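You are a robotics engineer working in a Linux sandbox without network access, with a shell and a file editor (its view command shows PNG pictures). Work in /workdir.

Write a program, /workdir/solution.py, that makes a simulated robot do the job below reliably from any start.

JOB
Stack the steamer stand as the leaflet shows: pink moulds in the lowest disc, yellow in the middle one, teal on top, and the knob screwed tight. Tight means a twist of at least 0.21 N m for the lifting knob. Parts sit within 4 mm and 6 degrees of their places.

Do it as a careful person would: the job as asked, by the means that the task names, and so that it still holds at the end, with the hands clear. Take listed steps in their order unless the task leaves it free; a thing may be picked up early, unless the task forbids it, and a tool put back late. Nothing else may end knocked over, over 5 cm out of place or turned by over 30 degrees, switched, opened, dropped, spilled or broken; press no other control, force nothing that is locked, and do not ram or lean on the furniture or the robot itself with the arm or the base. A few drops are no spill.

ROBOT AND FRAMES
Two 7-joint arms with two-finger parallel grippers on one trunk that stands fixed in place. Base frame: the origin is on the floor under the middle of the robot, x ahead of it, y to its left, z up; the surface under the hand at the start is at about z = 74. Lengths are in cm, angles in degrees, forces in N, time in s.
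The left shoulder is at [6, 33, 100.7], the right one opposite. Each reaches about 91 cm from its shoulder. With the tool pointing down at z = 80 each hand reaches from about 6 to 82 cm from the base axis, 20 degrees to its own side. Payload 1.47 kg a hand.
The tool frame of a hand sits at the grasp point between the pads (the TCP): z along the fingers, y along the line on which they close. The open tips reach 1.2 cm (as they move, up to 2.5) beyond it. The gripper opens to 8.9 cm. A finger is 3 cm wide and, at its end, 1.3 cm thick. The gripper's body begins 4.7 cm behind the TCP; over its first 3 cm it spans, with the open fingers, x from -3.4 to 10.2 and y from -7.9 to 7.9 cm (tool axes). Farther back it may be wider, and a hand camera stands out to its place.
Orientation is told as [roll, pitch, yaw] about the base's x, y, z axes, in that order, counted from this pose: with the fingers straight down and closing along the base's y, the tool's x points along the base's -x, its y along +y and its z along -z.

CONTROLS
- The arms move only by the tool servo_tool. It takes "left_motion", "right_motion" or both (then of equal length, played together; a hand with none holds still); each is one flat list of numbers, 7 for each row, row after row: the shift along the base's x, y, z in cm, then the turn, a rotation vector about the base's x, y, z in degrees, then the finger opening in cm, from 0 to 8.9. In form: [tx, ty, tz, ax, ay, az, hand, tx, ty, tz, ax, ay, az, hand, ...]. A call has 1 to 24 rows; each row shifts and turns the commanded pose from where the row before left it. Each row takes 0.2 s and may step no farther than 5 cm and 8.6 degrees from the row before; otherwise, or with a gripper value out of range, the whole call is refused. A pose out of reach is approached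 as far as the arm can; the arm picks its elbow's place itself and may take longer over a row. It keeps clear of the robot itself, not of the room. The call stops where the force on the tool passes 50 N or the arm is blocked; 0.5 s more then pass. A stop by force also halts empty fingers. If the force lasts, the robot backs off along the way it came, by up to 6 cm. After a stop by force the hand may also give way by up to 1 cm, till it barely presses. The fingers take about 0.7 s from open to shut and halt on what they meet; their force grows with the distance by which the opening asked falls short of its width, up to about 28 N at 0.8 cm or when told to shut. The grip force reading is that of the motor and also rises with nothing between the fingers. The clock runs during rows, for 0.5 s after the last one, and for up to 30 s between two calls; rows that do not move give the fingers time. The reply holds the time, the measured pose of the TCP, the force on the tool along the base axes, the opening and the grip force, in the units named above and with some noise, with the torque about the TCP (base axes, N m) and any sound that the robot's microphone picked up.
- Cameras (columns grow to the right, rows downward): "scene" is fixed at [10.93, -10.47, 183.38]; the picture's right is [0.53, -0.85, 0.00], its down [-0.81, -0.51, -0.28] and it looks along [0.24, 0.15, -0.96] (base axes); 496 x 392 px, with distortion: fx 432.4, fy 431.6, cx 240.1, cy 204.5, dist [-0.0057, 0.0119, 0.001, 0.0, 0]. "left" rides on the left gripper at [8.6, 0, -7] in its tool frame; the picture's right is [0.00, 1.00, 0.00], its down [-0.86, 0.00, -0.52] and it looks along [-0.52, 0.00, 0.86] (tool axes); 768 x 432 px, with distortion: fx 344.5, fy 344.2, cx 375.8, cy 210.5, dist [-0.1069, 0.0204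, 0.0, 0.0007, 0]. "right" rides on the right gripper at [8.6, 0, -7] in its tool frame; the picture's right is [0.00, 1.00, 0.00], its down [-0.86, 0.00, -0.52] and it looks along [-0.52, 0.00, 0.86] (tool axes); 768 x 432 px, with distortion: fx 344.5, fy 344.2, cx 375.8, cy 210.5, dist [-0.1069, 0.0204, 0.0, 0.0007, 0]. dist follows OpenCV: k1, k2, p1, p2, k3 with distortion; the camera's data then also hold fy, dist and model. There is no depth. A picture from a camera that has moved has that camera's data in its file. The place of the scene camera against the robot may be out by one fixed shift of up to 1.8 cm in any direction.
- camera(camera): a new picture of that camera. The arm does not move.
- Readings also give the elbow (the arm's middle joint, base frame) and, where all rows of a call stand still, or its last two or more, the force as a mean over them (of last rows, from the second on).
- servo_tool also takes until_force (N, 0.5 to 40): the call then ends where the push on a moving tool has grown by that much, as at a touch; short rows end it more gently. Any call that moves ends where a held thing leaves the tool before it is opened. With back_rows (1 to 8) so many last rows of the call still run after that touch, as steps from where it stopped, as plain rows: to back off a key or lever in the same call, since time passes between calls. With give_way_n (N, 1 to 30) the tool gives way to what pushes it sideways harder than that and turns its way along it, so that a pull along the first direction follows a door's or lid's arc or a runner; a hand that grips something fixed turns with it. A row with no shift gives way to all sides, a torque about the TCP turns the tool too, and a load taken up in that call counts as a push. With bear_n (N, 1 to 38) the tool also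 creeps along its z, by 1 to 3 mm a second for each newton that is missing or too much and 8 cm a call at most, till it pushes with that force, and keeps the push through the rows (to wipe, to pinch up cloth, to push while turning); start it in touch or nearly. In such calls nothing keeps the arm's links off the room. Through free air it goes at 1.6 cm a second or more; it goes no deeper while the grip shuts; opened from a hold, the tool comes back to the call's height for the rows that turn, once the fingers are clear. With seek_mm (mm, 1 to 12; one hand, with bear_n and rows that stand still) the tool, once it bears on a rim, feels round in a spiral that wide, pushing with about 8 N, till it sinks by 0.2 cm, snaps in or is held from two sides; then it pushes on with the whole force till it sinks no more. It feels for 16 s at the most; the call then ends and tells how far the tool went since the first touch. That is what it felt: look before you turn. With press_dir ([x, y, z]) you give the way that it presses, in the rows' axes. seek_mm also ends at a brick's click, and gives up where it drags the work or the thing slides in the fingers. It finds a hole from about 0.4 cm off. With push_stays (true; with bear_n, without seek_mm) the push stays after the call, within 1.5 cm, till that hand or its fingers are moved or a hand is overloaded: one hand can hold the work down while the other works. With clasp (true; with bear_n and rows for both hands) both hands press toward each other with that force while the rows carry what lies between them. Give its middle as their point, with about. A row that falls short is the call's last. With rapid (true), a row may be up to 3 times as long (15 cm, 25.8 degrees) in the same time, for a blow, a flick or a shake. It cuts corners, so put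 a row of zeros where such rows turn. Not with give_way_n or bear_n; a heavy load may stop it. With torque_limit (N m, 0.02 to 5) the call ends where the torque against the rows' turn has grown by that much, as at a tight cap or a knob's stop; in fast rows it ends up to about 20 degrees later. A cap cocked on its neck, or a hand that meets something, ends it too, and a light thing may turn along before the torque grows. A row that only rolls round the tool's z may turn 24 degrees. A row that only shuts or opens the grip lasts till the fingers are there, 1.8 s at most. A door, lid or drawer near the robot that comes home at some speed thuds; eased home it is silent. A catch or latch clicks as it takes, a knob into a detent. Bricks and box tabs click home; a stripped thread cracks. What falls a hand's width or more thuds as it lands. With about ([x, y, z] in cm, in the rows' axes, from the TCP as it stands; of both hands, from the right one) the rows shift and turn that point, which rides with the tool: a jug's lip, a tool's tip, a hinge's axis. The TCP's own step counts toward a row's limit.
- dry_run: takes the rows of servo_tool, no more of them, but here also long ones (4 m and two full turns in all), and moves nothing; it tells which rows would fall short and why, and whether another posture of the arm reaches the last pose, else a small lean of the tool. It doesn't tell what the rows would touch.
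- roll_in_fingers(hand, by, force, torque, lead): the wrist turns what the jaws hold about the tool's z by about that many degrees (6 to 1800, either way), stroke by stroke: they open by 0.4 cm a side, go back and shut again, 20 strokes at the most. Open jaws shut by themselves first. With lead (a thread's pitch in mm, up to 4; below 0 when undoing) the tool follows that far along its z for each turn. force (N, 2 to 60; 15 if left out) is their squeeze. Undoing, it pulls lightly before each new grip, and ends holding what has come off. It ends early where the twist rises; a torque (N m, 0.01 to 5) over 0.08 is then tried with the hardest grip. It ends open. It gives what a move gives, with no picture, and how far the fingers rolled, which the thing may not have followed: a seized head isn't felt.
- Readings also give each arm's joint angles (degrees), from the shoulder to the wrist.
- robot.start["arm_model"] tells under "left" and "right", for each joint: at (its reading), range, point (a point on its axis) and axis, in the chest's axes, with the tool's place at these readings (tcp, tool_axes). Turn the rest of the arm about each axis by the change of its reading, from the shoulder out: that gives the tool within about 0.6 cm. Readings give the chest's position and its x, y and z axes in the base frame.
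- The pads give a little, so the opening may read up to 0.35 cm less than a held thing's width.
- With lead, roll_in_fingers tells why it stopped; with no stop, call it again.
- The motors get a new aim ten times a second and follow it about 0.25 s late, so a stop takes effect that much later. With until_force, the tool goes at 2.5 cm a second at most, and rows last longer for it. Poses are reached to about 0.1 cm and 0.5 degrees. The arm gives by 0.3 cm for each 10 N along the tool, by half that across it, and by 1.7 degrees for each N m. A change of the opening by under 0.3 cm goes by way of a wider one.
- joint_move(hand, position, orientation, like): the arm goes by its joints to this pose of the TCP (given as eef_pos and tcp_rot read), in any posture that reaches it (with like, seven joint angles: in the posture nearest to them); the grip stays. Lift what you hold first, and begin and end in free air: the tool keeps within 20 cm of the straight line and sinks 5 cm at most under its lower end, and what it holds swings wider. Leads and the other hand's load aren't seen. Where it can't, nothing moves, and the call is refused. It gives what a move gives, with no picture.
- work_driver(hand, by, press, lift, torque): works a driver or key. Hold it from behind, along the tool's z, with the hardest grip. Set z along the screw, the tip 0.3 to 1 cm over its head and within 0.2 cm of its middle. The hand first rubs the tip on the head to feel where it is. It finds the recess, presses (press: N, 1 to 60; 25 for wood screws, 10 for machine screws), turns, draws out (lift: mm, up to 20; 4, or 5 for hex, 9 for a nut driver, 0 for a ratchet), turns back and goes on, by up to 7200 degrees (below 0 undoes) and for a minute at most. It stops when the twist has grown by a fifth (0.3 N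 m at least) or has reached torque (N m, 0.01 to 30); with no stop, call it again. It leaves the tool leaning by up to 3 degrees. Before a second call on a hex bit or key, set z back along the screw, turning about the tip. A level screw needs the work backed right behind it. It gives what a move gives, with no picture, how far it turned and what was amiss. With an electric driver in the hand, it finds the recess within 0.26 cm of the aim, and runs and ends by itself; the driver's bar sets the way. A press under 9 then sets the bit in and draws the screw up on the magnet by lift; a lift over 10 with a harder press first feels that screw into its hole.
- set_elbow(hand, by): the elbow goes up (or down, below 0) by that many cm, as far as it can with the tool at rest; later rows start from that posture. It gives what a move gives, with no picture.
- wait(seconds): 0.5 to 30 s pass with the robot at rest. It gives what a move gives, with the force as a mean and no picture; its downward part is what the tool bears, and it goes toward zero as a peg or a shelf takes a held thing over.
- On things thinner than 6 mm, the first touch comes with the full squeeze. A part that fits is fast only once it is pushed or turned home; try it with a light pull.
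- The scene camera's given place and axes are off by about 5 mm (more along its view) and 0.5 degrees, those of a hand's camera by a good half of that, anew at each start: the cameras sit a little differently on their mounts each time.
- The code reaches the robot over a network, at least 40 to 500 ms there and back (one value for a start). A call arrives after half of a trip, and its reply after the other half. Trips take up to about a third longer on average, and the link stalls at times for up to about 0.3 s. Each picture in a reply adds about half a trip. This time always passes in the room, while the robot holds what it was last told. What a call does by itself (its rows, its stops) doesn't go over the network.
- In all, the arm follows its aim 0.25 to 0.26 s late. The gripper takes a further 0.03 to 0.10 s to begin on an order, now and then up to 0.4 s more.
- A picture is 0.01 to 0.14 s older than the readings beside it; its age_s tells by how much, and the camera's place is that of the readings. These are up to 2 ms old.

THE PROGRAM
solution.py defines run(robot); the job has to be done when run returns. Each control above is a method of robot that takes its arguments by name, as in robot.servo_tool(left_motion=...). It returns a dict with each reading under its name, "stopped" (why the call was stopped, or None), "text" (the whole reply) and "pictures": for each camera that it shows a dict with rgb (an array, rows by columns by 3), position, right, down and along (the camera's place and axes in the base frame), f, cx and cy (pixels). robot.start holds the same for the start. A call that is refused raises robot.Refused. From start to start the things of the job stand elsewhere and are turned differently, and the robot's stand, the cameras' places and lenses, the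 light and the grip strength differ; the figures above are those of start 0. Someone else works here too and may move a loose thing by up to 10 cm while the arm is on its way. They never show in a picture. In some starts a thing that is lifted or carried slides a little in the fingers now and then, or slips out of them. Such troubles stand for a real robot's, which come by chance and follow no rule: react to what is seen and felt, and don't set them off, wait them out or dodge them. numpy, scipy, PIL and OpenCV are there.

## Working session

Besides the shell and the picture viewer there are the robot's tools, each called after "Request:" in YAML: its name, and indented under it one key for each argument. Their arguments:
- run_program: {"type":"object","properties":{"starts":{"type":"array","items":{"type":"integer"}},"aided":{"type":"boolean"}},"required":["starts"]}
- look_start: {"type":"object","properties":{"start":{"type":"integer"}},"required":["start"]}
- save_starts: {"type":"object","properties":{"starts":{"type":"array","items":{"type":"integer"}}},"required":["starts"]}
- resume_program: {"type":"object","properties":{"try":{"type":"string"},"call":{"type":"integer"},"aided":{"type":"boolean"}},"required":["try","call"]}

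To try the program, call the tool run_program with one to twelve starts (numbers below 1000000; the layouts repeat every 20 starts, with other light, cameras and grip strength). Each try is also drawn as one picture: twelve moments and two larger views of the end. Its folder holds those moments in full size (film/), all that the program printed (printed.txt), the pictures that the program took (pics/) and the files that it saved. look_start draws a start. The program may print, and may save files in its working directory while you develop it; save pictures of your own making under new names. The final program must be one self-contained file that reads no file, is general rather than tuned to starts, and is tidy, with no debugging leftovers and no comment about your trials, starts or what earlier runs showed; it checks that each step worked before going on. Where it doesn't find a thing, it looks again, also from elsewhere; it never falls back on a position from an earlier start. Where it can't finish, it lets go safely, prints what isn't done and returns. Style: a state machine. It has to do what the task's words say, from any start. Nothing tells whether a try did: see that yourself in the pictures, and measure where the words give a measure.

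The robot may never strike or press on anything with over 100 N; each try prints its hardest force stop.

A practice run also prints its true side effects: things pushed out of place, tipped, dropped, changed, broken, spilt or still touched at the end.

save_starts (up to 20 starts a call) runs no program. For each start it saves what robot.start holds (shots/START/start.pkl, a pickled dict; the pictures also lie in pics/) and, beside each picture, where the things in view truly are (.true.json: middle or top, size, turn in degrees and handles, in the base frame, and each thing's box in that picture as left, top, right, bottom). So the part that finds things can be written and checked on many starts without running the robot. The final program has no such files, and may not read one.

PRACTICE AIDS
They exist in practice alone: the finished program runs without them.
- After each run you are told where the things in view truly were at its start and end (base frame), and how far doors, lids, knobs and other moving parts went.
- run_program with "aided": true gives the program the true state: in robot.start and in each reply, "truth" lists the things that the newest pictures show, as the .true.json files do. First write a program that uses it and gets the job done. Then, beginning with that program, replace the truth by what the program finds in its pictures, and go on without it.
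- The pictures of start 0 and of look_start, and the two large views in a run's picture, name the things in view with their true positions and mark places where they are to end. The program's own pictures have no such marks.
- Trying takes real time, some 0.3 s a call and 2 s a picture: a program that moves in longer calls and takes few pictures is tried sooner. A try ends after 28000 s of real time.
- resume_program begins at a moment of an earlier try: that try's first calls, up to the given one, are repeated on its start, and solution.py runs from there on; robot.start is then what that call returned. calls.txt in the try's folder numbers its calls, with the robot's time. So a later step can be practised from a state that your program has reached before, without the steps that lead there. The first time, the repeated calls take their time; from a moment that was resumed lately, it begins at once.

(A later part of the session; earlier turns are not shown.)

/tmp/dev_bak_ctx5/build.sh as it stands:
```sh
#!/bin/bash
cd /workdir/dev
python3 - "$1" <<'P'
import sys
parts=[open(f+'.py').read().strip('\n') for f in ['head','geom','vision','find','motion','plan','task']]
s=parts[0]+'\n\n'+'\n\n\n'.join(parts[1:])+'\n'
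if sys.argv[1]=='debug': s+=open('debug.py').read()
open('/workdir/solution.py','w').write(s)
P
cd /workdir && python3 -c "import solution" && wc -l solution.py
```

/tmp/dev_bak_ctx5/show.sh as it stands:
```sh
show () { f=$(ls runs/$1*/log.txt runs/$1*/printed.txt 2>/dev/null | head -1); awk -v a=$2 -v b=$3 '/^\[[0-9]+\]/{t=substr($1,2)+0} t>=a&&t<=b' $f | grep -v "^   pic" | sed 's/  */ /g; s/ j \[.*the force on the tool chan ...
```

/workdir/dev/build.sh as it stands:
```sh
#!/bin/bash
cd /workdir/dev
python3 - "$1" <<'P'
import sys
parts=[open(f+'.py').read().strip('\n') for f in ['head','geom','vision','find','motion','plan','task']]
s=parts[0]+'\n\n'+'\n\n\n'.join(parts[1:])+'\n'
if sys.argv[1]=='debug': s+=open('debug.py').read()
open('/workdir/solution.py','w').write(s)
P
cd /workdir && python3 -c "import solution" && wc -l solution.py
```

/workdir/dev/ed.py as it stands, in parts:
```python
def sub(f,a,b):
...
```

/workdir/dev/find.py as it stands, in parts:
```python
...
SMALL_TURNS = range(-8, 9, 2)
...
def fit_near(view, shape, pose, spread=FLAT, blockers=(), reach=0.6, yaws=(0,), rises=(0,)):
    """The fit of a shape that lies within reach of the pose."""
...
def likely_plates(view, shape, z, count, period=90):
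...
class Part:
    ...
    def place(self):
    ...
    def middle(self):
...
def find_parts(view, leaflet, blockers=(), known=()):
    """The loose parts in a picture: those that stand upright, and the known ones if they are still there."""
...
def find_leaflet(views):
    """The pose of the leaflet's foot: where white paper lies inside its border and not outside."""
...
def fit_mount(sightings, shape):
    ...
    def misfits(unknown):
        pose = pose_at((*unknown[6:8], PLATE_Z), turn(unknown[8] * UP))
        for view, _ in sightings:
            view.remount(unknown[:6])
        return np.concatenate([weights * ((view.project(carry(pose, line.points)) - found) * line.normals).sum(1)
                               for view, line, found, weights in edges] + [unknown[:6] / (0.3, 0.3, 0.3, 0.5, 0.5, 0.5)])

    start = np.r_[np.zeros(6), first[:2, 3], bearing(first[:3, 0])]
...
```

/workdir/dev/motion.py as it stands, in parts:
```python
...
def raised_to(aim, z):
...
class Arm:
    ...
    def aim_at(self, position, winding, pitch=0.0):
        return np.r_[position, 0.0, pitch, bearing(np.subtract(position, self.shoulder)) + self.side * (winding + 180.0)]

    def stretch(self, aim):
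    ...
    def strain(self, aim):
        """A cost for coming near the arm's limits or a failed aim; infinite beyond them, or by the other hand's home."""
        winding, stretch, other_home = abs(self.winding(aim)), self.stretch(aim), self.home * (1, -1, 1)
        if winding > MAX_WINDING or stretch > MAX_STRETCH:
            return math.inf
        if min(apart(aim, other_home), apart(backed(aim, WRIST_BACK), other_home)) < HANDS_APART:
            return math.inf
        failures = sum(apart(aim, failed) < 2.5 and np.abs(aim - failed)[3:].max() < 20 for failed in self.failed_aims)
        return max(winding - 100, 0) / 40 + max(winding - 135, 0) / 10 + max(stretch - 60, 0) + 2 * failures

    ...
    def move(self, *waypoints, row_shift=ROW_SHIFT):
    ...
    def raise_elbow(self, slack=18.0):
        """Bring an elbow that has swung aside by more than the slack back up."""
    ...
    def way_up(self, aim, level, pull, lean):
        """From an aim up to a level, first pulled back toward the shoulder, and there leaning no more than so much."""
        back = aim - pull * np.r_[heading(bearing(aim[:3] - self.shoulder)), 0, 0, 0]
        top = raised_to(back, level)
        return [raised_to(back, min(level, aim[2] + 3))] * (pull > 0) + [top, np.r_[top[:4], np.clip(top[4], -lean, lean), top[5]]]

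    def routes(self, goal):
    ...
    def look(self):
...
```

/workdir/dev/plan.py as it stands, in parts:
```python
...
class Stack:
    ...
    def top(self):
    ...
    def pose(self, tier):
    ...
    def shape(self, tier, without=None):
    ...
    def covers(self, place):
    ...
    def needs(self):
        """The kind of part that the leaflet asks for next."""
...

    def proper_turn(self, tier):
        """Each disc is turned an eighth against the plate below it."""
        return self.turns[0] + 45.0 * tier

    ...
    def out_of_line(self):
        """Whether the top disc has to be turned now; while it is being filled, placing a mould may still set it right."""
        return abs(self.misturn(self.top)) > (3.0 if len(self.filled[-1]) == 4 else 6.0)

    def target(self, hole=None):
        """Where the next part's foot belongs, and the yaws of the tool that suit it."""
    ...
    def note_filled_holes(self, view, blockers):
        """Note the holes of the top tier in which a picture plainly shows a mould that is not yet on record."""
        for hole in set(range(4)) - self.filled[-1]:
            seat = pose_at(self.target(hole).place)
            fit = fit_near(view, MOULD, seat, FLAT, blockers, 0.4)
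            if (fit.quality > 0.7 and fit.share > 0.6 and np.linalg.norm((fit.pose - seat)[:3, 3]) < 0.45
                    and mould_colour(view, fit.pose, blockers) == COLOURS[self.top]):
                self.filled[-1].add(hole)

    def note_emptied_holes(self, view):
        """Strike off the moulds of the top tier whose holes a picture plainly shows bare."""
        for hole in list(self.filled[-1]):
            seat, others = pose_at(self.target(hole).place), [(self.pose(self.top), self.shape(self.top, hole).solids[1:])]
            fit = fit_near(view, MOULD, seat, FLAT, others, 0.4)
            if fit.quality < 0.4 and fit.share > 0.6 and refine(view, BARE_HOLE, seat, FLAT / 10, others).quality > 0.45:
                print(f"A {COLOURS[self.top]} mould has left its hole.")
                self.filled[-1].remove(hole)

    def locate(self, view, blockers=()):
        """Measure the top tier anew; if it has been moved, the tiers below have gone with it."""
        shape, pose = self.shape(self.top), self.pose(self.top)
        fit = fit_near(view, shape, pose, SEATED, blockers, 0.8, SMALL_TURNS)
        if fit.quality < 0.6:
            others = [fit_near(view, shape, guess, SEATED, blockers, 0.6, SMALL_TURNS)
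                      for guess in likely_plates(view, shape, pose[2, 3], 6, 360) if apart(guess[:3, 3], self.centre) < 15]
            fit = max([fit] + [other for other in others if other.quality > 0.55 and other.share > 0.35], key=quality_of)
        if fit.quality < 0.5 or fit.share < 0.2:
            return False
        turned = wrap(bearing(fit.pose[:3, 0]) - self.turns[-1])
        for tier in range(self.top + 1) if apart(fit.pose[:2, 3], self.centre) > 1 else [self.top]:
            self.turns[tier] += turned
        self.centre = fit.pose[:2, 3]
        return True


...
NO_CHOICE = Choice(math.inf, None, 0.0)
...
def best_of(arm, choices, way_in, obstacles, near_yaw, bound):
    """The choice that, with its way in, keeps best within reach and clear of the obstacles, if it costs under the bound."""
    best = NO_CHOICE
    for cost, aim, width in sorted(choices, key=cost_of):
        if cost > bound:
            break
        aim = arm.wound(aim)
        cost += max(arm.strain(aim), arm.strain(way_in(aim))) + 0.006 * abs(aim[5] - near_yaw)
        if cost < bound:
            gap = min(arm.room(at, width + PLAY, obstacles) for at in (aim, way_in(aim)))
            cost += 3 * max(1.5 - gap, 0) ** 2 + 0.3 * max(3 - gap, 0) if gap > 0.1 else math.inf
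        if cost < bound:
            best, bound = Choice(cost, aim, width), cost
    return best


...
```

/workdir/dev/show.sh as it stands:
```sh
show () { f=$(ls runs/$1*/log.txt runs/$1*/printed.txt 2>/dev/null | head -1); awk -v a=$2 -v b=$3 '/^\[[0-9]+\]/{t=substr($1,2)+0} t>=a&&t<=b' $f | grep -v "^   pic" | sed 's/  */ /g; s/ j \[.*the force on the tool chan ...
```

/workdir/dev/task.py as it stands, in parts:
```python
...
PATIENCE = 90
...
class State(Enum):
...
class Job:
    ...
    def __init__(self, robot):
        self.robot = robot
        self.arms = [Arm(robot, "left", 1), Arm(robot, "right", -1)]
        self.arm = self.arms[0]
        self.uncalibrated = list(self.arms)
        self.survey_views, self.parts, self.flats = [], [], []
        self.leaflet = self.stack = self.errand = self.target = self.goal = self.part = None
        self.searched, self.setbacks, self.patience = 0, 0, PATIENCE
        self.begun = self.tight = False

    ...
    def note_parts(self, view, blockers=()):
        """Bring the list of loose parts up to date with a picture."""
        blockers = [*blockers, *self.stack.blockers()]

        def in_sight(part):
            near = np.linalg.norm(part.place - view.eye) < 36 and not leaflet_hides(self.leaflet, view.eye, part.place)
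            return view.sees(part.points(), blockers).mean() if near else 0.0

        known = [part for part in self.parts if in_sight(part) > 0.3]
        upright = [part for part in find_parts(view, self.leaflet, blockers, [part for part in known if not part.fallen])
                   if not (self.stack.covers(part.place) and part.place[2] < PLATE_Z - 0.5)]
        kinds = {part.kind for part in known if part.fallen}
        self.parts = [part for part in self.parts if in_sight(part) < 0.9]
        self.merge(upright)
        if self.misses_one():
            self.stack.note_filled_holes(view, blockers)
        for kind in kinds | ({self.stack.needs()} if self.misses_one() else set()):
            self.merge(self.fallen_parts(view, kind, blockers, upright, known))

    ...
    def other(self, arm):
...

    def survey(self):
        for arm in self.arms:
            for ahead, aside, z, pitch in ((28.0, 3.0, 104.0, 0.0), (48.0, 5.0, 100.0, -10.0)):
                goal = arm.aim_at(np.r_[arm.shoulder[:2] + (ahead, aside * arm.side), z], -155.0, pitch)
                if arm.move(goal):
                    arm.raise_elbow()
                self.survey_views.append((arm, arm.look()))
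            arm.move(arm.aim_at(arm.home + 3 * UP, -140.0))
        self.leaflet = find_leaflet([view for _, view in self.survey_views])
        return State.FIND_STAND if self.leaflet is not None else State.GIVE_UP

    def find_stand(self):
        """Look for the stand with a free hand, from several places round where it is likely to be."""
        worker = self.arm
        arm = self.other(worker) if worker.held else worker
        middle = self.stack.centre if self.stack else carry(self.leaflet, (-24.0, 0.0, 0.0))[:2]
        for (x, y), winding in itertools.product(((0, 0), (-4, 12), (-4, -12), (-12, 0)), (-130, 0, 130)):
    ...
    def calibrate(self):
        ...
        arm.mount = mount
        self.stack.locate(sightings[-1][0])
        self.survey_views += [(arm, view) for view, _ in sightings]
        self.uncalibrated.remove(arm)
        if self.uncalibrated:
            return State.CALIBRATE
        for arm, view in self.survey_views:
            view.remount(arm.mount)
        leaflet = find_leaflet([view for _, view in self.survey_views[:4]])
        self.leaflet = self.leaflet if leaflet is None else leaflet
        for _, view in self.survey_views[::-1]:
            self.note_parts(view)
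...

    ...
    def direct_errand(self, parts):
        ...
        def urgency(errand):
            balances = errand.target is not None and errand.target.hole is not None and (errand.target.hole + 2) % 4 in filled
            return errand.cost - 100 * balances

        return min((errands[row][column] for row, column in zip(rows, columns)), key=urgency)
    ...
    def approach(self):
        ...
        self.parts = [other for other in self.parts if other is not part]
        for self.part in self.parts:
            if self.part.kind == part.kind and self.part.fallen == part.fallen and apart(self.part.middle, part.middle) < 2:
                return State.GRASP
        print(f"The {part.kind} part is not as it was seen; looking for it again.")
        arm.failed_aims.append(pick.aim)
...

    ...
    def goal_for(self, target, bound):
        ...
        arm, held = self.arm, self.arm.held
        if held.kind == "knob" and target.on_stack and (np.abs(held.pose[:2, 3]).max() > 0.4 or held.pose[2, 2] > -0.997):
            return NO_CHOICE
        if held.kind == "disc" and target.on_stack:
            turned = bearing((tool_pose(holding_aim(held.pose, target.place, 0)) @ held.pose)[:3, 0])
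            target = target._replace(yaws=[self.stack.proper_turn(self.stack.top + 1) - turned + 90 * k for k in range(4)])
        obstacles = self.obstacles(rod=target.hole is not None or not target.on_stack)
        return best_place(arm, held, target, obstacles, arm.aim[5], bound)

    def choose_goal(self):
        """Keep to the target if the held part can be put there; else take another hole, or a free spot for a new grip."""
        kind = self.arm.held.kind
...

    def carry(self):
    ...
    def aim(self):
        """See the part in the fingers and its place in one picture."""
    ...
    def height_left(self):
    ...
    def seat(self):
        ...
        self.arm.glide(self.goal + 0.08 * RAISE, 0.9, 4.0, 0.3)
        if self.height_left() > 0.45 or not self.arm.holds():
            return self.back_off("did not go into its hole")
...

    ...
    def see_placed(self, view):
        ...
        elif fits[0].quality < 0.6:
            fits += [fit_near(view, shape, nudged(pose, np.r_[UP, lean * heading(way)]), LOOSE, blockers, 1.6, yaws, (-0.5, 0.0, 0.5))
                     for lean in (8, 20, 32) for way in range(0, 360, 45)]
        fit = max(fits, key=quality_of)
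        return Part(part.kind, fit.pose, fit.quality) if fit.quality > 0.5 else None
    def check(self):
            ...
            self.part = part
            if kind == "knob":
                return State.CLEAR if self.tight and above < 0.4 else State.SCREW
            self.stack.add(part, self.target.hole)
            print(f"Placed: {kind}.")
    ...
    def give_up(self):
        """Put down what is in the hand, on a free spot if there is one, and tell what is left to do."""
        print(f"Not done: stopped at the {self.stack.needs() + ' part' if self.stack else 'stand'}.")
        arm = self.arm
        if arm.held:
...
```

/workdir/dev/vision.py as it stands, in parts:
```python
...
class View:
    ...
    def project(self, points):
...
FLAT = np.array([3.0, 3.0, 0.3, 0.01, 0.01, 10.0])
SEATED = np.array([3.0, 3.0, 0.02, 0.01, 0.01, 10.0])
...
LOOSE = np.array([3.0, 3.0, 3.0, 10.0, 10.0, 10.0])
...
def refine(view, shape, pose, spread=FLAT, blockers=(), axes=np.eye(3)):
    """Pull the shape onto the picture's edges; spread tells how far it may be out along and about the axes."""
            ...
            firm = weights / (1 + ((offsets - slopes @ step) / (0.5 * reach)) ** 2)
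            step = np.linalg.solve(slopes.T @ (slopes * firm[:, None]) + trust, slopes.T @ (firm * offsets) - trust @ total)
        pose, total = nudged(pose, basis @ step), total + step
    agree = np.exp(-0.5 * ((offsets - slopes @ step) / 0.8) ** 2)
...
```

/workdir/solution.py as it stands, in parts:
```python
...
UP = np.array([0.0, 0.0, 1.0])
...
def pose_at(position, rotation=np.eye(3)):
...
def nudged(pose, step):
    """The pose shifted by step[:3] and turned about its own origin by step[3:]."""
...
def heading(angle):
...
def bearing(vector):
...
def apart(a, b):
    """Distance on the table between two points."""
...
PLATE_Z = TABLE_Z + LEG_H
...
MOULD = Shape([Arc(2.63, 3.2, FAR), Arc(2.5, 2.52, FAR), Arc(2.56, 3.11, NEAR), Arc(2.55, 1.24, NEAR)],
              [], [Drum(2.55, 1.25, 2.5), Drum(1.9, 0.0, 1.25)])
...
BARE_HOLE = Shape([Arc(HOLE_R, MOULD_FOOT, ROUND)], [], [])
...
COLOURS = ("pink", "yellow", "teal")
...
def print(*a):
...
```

View /workdir/dev/v.png

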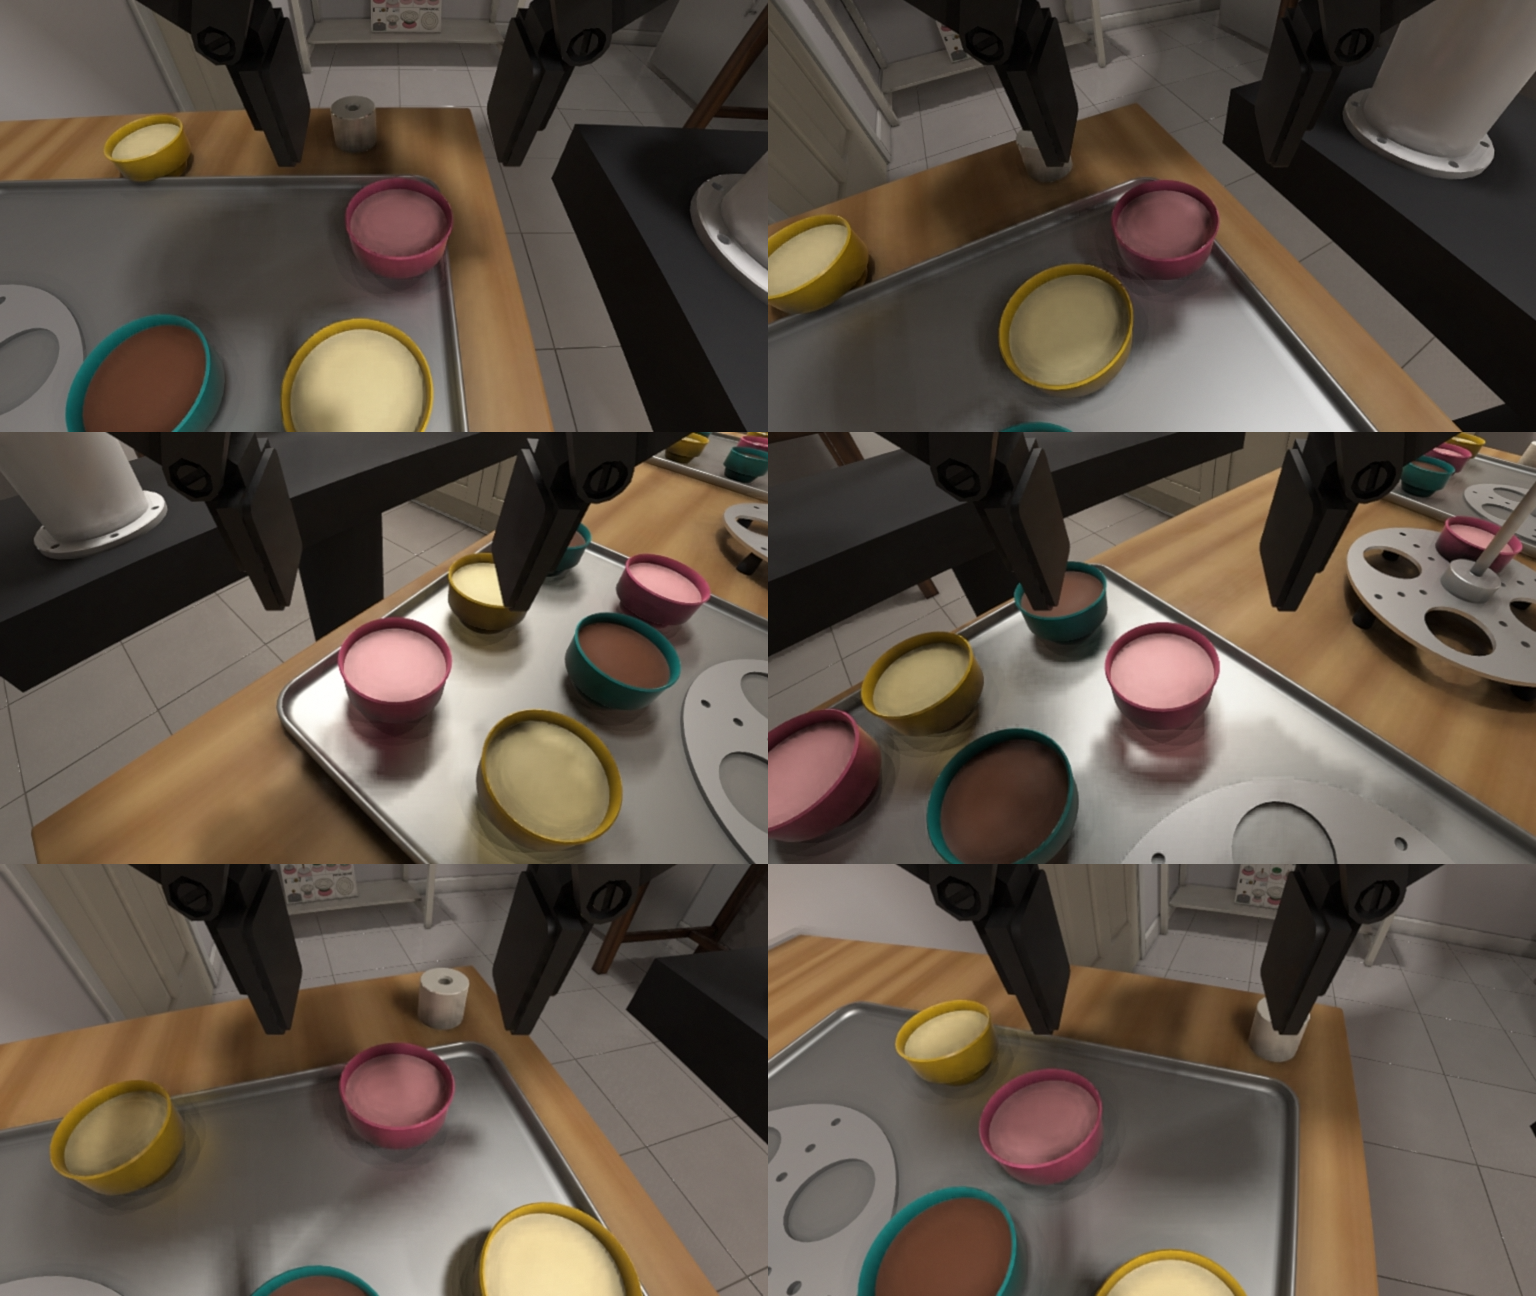

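```bash
cd /workdir; source dev/show.sh; grep -n -B14 "lifting it" runs/034_start114/log.txt | grep -v "pic" | sed 's/  */ /g; s/ j \[.*the force on the tool changed.*/ TOUCH/' | cut -c1-170; echo; show 034_start103 212 400 150 | grep -vE "glide|stack True|held q"
```

```text
569-[1085] GRASP
570- glide True [64, -37, 421] [33, -21, 211] [-3, -4, -4]
571- part teal [33.24 36.56 74.37] tilt 0.0 q 0.91 misturn 0.1 open 5.23 20.1
572-[1096] CARRY
573-[1101] AIM
575- held q 0.79 [0.19 0.01 4.04] d [-0.22 0.01 -0.02] swing -0.0
576- stack True [41.85 3.82] [ 62.16 108.01 62.24] q 0.86 sh 0.63 dz 0.02 tilt 0.2
577-[1101] SEAT
579- held q 0.81 [0.19 0.01 4.04] d [-0. -0. 0.] swing 0.0
580- stack True [41.84 3.8 ] [ 62.16 108.01 62.25] q 0.82 sh 0.63 dz 0.02 tilt 0.1
581- ! left [ 37.72 5.95 88.82 -0.1 -10.2 152.2 ] -> [ 37.79 5.95 88.43 0.35 -10.18 152.18] F [-0.5 0.3 0.5] o 5.23 TOUCH
582- glide False [-4, 1, 233] [1, -2, 150] [2, -3, 79] [-5, 1, 43]
583:The teal part did not go into its hole; lifting it and trying again.
584- left [ 0.04 -0. 5.65 -0.01 -0.2 -0.05] F [-1.2 0.3 -0.6] j [ 19. -0. 21. 121. 2. 70. 10.] w 13
585-[1114] CARRY
586-[1116] AIM
588- held q 0.77 [0.2 0.01 4.04] d [ 0.01 0. -0. ] swing -0.0
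589- stack True [41.86 3.8 ] [ 62.16 108.01 62.27] q 0.85 sh 0.65 dz 0.02 tilt 0.1
590-[1116] SEAT
592- held q 0.81 [0.19 0.01 4.05] d [-0.01 -0. 0.01] swing -0.0
593- stack True [41.87 3.79] [ 62.16 108.01 62.26] q 0.83 sh 0.63 dz 0.04 tilt 0.1
594- ! left [ 37.71 5.98 88.8 -0.1 -10. 152.2 ] -> [ 37.77 5.95 88.41 -0.15 -10.11 152.38] F [-0.8 0.9 -0.6] o 5.23 TOUCH
595- glide False [2, 2, 230] [9, -5, 159] [0, -1, 79] [-10, 5, 40]
596:The teal part did not go into its hole; lifting it and trying again.

[212] CARRY
[212] LOST
The pink part has slipped out; looking for it.
 fallen pink [ 43.24 -15.86 76.62] axis [-0.1 -0.4 -0.91] q0.57
[216] PLAN
 errand left pink [42.23 46.84 74.34] lean -10 cost 2.9 hole 0 [58.56 12.01 75.1 ] w 9 cpu 0.1
 fallen pink [ 43.24 -15.86 76.62] axis [-0.1 -0.4 -0.91] q0.57
[216] APPROACH
 fallen pink [ 43.24 -15.86 76.62] axis [-0.1 -0.4 -0.91] q0.57
[219] GRASP
 part pink [42.18 46.83 74.38] tilt 0.0 q 0.89 misturn 0.0 open 5.14 15.6
[229] CARRY
[233] AIM
[233] SEAT
 left [ 0.01 -0.01 0.02 -0.01 0.1 0.1 ] F [-0.4 0.3 -0.2] j [15. 34. 5. 99. 8. 52. 59.] w 67
[243] RELEASE
[248] CHECK
Placed: pink.
 part pink [58.59 11.88 75.07] tilt 1.9 q 0.74 misturn 0.0 open 6.75 0.0
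[248] PLAN
 errand right pink [ 43.39 -15.21 78.08] lean -20 cost 42.8 hole None [41.24 -0.45 74.2 ] w 127 cpu 0.6
 fallen pink [ 43.24 -15.86 76.62] axis [-0.1 -0.4 -0.91] q0.57
[248] APPROACH
The pink part is not as it was seen; looking for it again.
[261] PLAN
[261] SEARCH
 elbow left [ -2.56 51.53 122.35] -> [ -5.7 41.28 126.52] [ 27. -38. -22. 145. -14. 72. -126.]
 fallen pink [56.08 13.52 79.35] axis [ 0.58 -0.57 -0.58] q0.53
[277] PLAN
 fallen pink [56.08 13.52 79.35] axis [ 0.58 -0.57 -0.58] q0.53
[277] SEARCH
 elbow right [ -1.11 -53.45 121.27] -> [ -6.37 -36.47 127.65] [ 12. -35. -10. 144. -6. 72. -134.]
 fallen pink [56.08 13.52 79.35] axis [ 0.58 -0.57 -0.58] q0.53 pink [ 43.39 -15.71 76.74] axis [0.44 0.62 0.64] q0.53
[291] PLAN
 fallen pink [56.08 13.52 79.35] axis [ 0.58 -0.57 -0.58] q0.53 pink [ 43.39 -15.71 76.74] axis [0.44 0.62 0.64] q0.53
[291] SEARCH
 fallen pink [56.08 13.52 79.35] axis [ 0.58 -0.57 -0.58] q0.53 pink [ 43.39 -15.71 76.74] axis [0.44 0.62 0.64] q0.53
[296] PLAN
 fallen pink [56.08 13.52 79.35] axis [ 0.58 -0.57 -0.58] q0.53 pink [ 43.39 -15.71 76.74] axis [0.44 0.62 0.64] q0.53
[296] SEARCH
 fallen pink [56.08 13.52 79.35] axis [ 0.58 -0.57 -0.58] q0.53 pink [ 43.39 -15.71 76.74] axis [0.44 0.62 0.64] q0.53
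[300] PLAN
 fallen pink [56.08 13.52 79.35] axis [ 0.58 -0.57 -0.58] q0.53 pink [ 43.39 -15.71 76.74] axis [0.44 0.62 0.64] q0.53
[300] SEARCH
[304] PLAN
 errand right pink [ 43.64 -15.84 74.23] lean 0 cost 8.2 hole None [39.74 5.55 74.2 ] w -65 cpu 4.1
[304] APPROACH
The pink part is not as it was seen; looking for it again.
 fallen pink [ 43.21 -15.67 76.9 ] axis [0.49 0.66 0.57] q0.78
[318] PLAN
 errand right yellow [ 40.56 -20.42 74.45] lean 0 cost 0.3 hole None [41.24 -0.45 74.2 ] w -40 cpu 3.1
 fallen pink [ 43.21 -15.67 76.9 ] axis [0.49 0.66 0.57] q0.78
[318] APPROACH
 fallen pink [ 43.23 -15.79 76.82] axis [0.48 0.67 0.57] q0.78
[329] GRASP
 part yellow [ 40.58 -20.47 74.42] tilt 0.0 q 0.71 misturn 0.0 open 5.22 17.4
[341] CARRY
 goal [ 41.26 -0.43 78.36 0. 0. -135. ] tilt 0
[345] AIM
 goal [ 41.32 -0.41 78.39 0. 0. -135. ] tilt 0
[345] SET_DOWN
 ! right [ 41.28 -0.37 78.19 0. -0.1 -135.2 ] -> [ 41.36 -0.4 77.66 0. 0.2 -135.12] F [0.3 0.1 0.3] o 5.22 TOUCH
 left [-0.03 0.03 -0.21 0. -0.1 -0.2 ] F [0.3 0.1 0.3] j [ 32. 20. 10. 126. -6. 35. 2.] w -2
[359] RELEASE
[362] PLAN
 errand right teal [ 40.29 -11.18 73.97] lean 0 cost 0.7 hole None [ 68.24 -28.95 74.2 ] w 92 cpu 1.6
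 fallen pink [ 43.14 -15.45 77.05] axis [0.51 0.65 0.57] q0.79
[362] APPROACH
 fallen pink [ 43.17 -15.74 76.76] axis [0.47 0.67 0.58] q0.79
[370] GRASP
 part teal [ 40.52 -10.67 74.31] tilt 1.0 q 0.76 misturn 0.0 open 5.27 15.8
[383] CARRY
 goal [ 68.18 -28.83 78.29 0. 0. -240. ] tilt 0
[387] AIM
 goal [ 68.2 -28.94 78.32 0. 0. -240. ] tilt 0
[387] SET_DOWN
 ! right [ 68.24 -28.97 78.43 0. 0.1 -239.9 ] -> [ 68.18 -28.87 77.86 0. -0.12 -240.12] F [-0.5 -0.2 1. ] o 5.27 TOUCH
 left [ 0.04 -0.03 0.11 0. 0.1 0.1 ] F [-0.5 -0.2 1. ] j [ 6. 42. -3. 88. 3. 50. 62.] w 64
[396] RELEASE
[399] PLAN
 errand left pink [ 42.42 -16.81 75.84] lean 50 cost 1.8 hole None [44.24 19.05 74.2 ] w -74 cpu 0.3
 fallen pink [ 43.17 -15.74 76.76] axis [0.47 0.67 0.58] q0.79
[399] APPROACH
 fallen pink [ 43.15 -15.64 76.76] axis [0.45 0.7 0.55] q0.87
```

```bash
cd /workdir; sed -n '/^def leaflet_hides/,/^def fit_mount/p' dev/find.py; for f in head geom vision find motion plan task; do awk -v f=$f 'length>120{print f":"NR": "length}' dev/$f.py; done | tr '\n' ' '
```

```text
def leaflet_hides(leaflet, eye, point):
    eye, point = carry(np.linalg.inv(leaflet), [eye, point])
    front = np.array([-LEAFLET_H, 0.0, LEAFLET_DEPTH])
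    if point @ front > 0 or eye @ front < 0:
        return False
    hit = eye + (point - eye) * (eye @ front) / ((eye - point) @ front)
    return abs(hit[1]) < LEAFLET_WIDTH / 2 and hit[2] < LEAFLET_H


def find_leaflet(views):
    """The pose of the leaflet's foot: where white paper lies inside its border and not outside."""
    def border(inset):
        half = LEAFLET_WIDTH / 2 - inset
        return np.array([leaflet_point(y, inset) for y in np.linspace(-19, 19, 14)]
                        + [leaflet_point(side * half, up) for side in (-1, 1) for up in np.linspace(2, 20, 8)])

    papers = [cv2.GaussianBlur(np.log(view.rgb[..., 2].astype(np.float32) + 10), (0, 0), 1.5) for view in views]
    best, score = np.array([68.0, 0.0, 0.0]), 0.0
    for step, counts in ((1.0, (26, 24, 3)), (0.3, (5, 5, 5))):
        axes = [centre + size * np.arange(-n, n + 1) for centre, size, n in zip(best, (step, step, 3 * step), counts)]
        tries = np.stack(np.meshgrid(*axes), -1).reshape(-1, 3)
        turns, places = turn(tries[:, 2:] * UP), np.c_[tries[:, :2], np.full(len(tries), TABLE_Z)]
        scores = np.zeros(len(tries))
        for view, paper in zip(views, papers):
            inner, outer = (view.project(np.einsum("pij,nj->pni", turns, border(inset)) + places[:, None])
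                            for inset in (step + 0.2, -step - 0.2))
            contrast = np.tanh(2 * (sample(paper, inner) - sample(paper, outer)))
            scores += (contrast * (view.shows_room(inner) & view.shows_room(outer))).sum(1)
        best, score = tries[scores.argmax()], scores.max()
    return pose_at((best[0], best[1], TABLE_Z), turn(best[2] * UP)) if score > 12 else None


def fit_held(view, part):
    """Where a part is between the fingers. It may have slid, or swung about the line on which they close."""
    axes, expected, shape = view.tool[:3, :3], view.tool @ part.pose, part.shape
    grip, steps = carry(view.tool, (0.0, 0.0, 1.8)), np.linspace(-1.4, 1.4, 15)
    spins = range(-12, 13, 3) if part.kind == "disc" else [0]

    def search(angle, spread):
        swung = pose_at(grip, turn(axes[:, 1] * angle)) @ pose_at(-grip) @ expected
        poses = [pose_at(axes @ (x, 0.0, z)) @ swung @ spun(spin) for spin in spins for x in steps for z in steps]
        return best_fit(view, shape, poses, spread, axes=axes)

    slid = refine(view, shape, expected, SLID, axes=axes)
    if slid.quality < 0.7:
        slid = max(slid, search(0, SLID), key=quality_of)
    swung = refine(view, shape, slid.pose, SWUNG, axes=axes)
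    if swung.quality < 0.6:
        swung = max([swung] + [search(angle, SWUNG) for angle in range(-40, 41, 5)], key=quality_of)
    if part.kind == "disc":
        return refine(view, shape, swung.pose, LOOSE)
    return swung if swung.quality > slid.quality + 0.18 else slid


def fit_mount(sightings, shape):
vision:190: 124 find:373: 121 motion:106: 121 motion:135: 121 motion:236: 131 plan:60: 122 plan:95: 123 plan:97: 121 plan:107: 123 plan:108: 121 plan:193: 124 task:95: 121 task:251: 126 task:324: 124 task:369: 122 task:373: 123 task:378: 122 task:528: 134 
```

```bash
cd /workdir/dev; cat ed.py; cat > e1.py <<'E'
from ed import sub
sub('vision.py','''            step = np.linalg.solve(slopes.T @ (slopes * firm[:, None]) + trust, slopes.T @ (firm * offsets) - trust @ total)
''','''            pull = slopes.T @ (firm * offsets) - trust @ total
            step = np.linalg.solve(slopes.T @ (slopes * firm[:, None]) + trust, pull)
''')
sub('find.py','''        return np.concatenate([weights * ((view.project(carry(pose, line.points)) - found) * line.normals).sum(1)
                               for view, line, found, weights in edges] + [unknown[:6] / (0.3, 0.3, 0.3, 0.5, 0.5, 0.5)])
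''','''        offsets = [weights * ((view.project(carry(pose, line.points)) - found) * line.normals).sum(1)
                   for view, line, found, weights in edges]
        return np.concatenate(offsets + [unknown[:6] / (0.3, 0.3, 0.3, 0.5, 0.5, 0.5)])
''')
sub('motion.py','''        return np.r_[position, 0.0, pitch, bearing(np.subtract(position, self.shoulder)) + self.side * (winding + 180.0)]
''','''        yaw = bearing(np.subtract(position, self.shoulder)) + self.side * (winding + 180.0)
        return np.r_[position, 0.0, pitch, yaw]
''')
sub('motion.py','''"""A cost for coming near the arm's limits or a failed aim; infinite beyond them, or by the other hand's home."""''',
 '''"""A cost for nearing the arm's limits or a failed aim; infinite beyond them or by the other hand's home."""''')
sub('motion.py','''        return [raised_to(back, min(level, aim[2] + 3))] * (pull > 0) + [top, np.r_[top[:4], np.clip(top[4], -lean, lean), top[5]]]
''','''        straightened = np.r_[top[:4], np.clip(top[4], -lean, lean), top[5]]
        return [raised_to(back, min(level, aim[2] + 3))] * (pull > 0) + [top, straightened]
''')
sub('plan.py','''"""Whether the top disc has to be turned now; while it is being filled, placing a mould may still set it right."""''',
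 '''"""Whether the top disc has to be turned now; while it is being filled, placing a mould may set it right."""''')
sub('plan.py','''            seat, others = pose_at(self.target(hole).place), [(self.pose(self.top), self.shape(self.top, hole).solids[1:])]
            fit = fit_near(view, MOULD, seat, FLAT, others, 0.4)
            if fit.quality < 0.4 and fit.share > 0.6 and refine(view, BARE_HOLE, seat, FLAT / 10, others).quality > 0.45:
''','''            seat = pose_at(self.target(hole).place)
            others = [(self.pose(self.top), self.shape(self.top, hole).solids[1:])]
            fit = fit_near(view, MOULD, seat, FLAT, others, 0.4)
            if (fit.quality < 0.4 and fit.share > 0.6
                    and refine(view, BARE_HOLE, seat, FLAT / 10, others).quality > 0.45):
''')
sub('plan.py','''            others = [fit_near(view, shape, guess, SEATED, blockers, 0.6, SMALL_TURNS)
                      for guess in likely_plates(view, shape, pose[2, 3], 6, 360) if apart(guess[:3, 3], self.centre) < 15]
            fit = max([fit] + [other for other in others if other.quality > 0.55 and other.share > 0.35], key=quality_of)
''','''            guesses = likely_plates(view, shape, pose[2, 3], 6, 360)
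            others = [fit_near(view, shape, guess, SEATED, blockers, 0.6, SMALL_TURNS)
                      for guess in guesses if apart(guess[:3, 3], self.centre) < 15]
            others = [other for other in others if other.quality > 0.55 and other.share > 0.35]
            fit = max([fit] + others, key=quality_of)
''')
sub('plan.py','''"""The choice that, with its way in, keeps best within reach and clear of the obstacles, if it costs under the bound."""''',
 '''"""The choice that, with its way in, keeps best within reach and clear of obstacles, if under the bound."""''')
sub('plan.py','''    def proper_turn(self, tier):''','''    def still_to_do(self):
        """What is still to go on the stand, in words."""
        filled = [len(holes) for holes in self.filled] + [0] * (2 - self.top)
        counts = {f"{colour} mould": 4 - count for colour, count in zip(COLOURS, filled)}
        counts.update({"sleeve": 2 - self.sleeves, "disc": 2 - self.top, "knob, screwed tight": 1})
        return "; ".join(f"{count} x {name}" for name, count in counts.items() if count)

    def proper_turn(self, tier):''')
sub('task.py','''        upright = [part for part in find_parts(view, self.leaflet, blockers, [part for part in known if not part.fallen])
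                   if not (self.stack.covers(part.place) and part.place[2] < PLATE_Z - 0.5)]
''','''        found = find_parts(view, self.leaflet, blockers, [part for part in known if not part.fallen])
        upright = [part for part in found if not (self.stack.covers(part.place) and part.place[2] < PLATE_Z - 0.5)]
''')
sub('task.py','''            balances = errand.target is not None and errand.target.hole is not None and (errand.target.hole + 2) % 4 in filled
            return errand.cost - 100 * balances
''','''            hole = errand.target and errand.target.hole
            return errand.cost - 100 * (hole is not None and (hole + 2) % 4 in filled)
''')
sub('task.py','''        for self.part in self.parts:
            if self.part.kind == part.kind and self.part.fallen == part.fallen and apart(self.part.middle, part.middle) < 2:
                return State.GRASP
''','''        for seen in self.parts:
            if seen.kind == part.kind and seen.fallen == part.fallen and apart(seen.middle, part.middle) < 2:
                self.part = seen
                return State.GRASP
''')
sub('task.py','''        if held.kind == "knob" and target.on_stack and (np.abs(held.pose[:2, 3]).max() > 0.4 or held.pose[2, 2] > -0.997):
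            return NO_CHOICE
''','''        in_line = np.abs(held.pose[:2, 3]).max() < 0.4 and held.pose[2, 2] < -0.997
        if held.kind == "knob" and target.on_stack and not in_line:
            return NO_CHOICE
''')
sub('task.py','''            target = target._replace(yaws=[self.stack.proper_turn(self.stack.top + 1) - turned + 90 * k for k in range(4)])
''','''            target = target._replace(yaws=self.stack.proper_turn(self.stack.top + 1) - turned + np.arange(0, 360, 90))
''')
sub('task.py','''"""Keep to the target if the held part can be put there; else take another hole, or a free spot for a new grip."""''',
 '''"""Keep to the target if the held part can be put there; else take another hole, or a spot to grip anew."""''')
sub('task.py','''            fits += [fit_near(view, shape, nudged(pose, np.r_[UP, lean * heading(way)]), LOOSE, blockers, 1.6, yaws, (-0.5, 0.0, 0.5))
                     for lean in (8, 20, 32) for way in range(0, 360, 45)]
''','''            askew = [nudged(pose, np.r_[UP, lean * heading(way)]) for lean in (8, 20, 32) for way in range(0, 360, 45)]
            fits += [fit_near(view, shape, guess, LOOSE, blockers, 1.6, yaws, (-0.5, 0.0, 0.5)) for guess in askew]
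''')
sub('task.py','self.height_left() > 0.45 or','self.height_left() > 0.7 or')
sub('task.py','''    def survey(self):
        for arm in self.arms:
            for ahead, aside, z, pitch in ((28.0, 3.0, 104.0, 0.0), (48.0, 5.0, 100.0, -10.0)):
                goal = arm.aim_at(np.r_[arm.shoulder[:2] + (ahead, aside * arm.side), z], -155.0, pitch)
                if arm.move(goal):
                    arm.raise_elbow()
                self.survey_views.append((arm, arm.look()))
            arm.move(arm.aim_at(arm.home + 3 * UP, -140.0))
        self.leaflet = find_leaflet([view for _, view in self.survey_views])
        return State.FIND_STAND if self.leaflet is not None else State.GIVE_UP
''','''    def survey(self):
        """Look ahead with both hands for the leaflet; each new survey looks from nearer the middle."""
        inward = 10.0 * self.surveys
        self.surveys += 1
        for arm in self.arms:
            for ahead, aside, z, pitch in ((28.0, 3.0, 104.0, 0.0), (48.0, 5.0, 100.0, -10.0)):
                goal = arm.aim_at(np.r_[arm.shoulder[:2] + (ahead, (aside - inward) * arm.side), z], -155.0, pitch)
                if arm.move(goal):
                    arm.raise_elbow()
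                self.survey_views.append((arm, arm.look()))
            arm.move(arm.aim_at(arm.home + 3 * UP, -140.0))
        self.leaflet = find_leaflet([view for _, view in self.survey_views])
        if self.leaflet is None:
            return State.SURVEY if self.surveys < 3 else State.GIVE_UP
        return State.FIND_STAND
''')
sub('task.py','self.survey_views[:4]])','self.survey_views[:4 * self.surveys]])')
sub('task.py','self.searched, self.setbacks, self.patience = 0, 0, PATIENCE','self.surveys, self.searched, self.setbacks, self.patience = 0, 0, 0, PATIENCE')
sub('task.py','''            if kind == "knob":
                return State.CLEAR if self.tight and above < 0.4 else State.SCREW
''','''            if kind == "knob" and not (self.tight and above < 0.4):
                return State.SCREW
            if kind == "knob":
                print("Done: the stand is stacked and the knob is tight.")
                return State.CLEAR
''')
sub('task.py','''        print(f"Not done: stopped at the {self.stack.needs() + ' part' if self.stack else 'stand'}.")
''','''        print(f"Not done: {self.stack.still_to_do() if self.stack else 'everything, as the stand was not found'}.")
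''')
E
python3 e1.py; cd ..; dev/build.sh; awk 'length>120' solution.py | wc -l; grep -n "#" solution.py | grep -v "# ----" | cut -c1-160
```

```text
def sub(f,a,b):
    f='/workdir/dev/'+f; s=open(f).read(); assert s.count(a)==1,(f,a[:60],s.count(a)); open(f,'w').write(s.replace(a,b))
def between(f,a,b,new):
    f='/workdir/dev/'+f; s=open(f).read(); i=s.index(a); j=s.index(b,i); open(f,'w').write(s[:i]+new+s[j:])
1921 solution.py
0
87:# Which half of a circle shows as an edge when it is seen from above; from below it is the other half.
144:# The shape upright and fallen, the size, and the tilts at which the part may come to rest after a fall.
757:#
758:# An aim is x, y, z, roll, pitch, yaw of a tool. Its yaw runs on beyond a full turn, so that it
759:# also tells which way round the wrist has to go.
1155:# The width between the pads; above the part's foot, the middle of the pads' contact, the finger tips
1156:# and the lowest that a tip's corner may come; the tool's leans; the tilt from which it falls on its foot.
```

```bash
cd /workdir; dev/build.sh debug && cp solution.py dev/sol_035.py
```

```text
2024 solution.py
```

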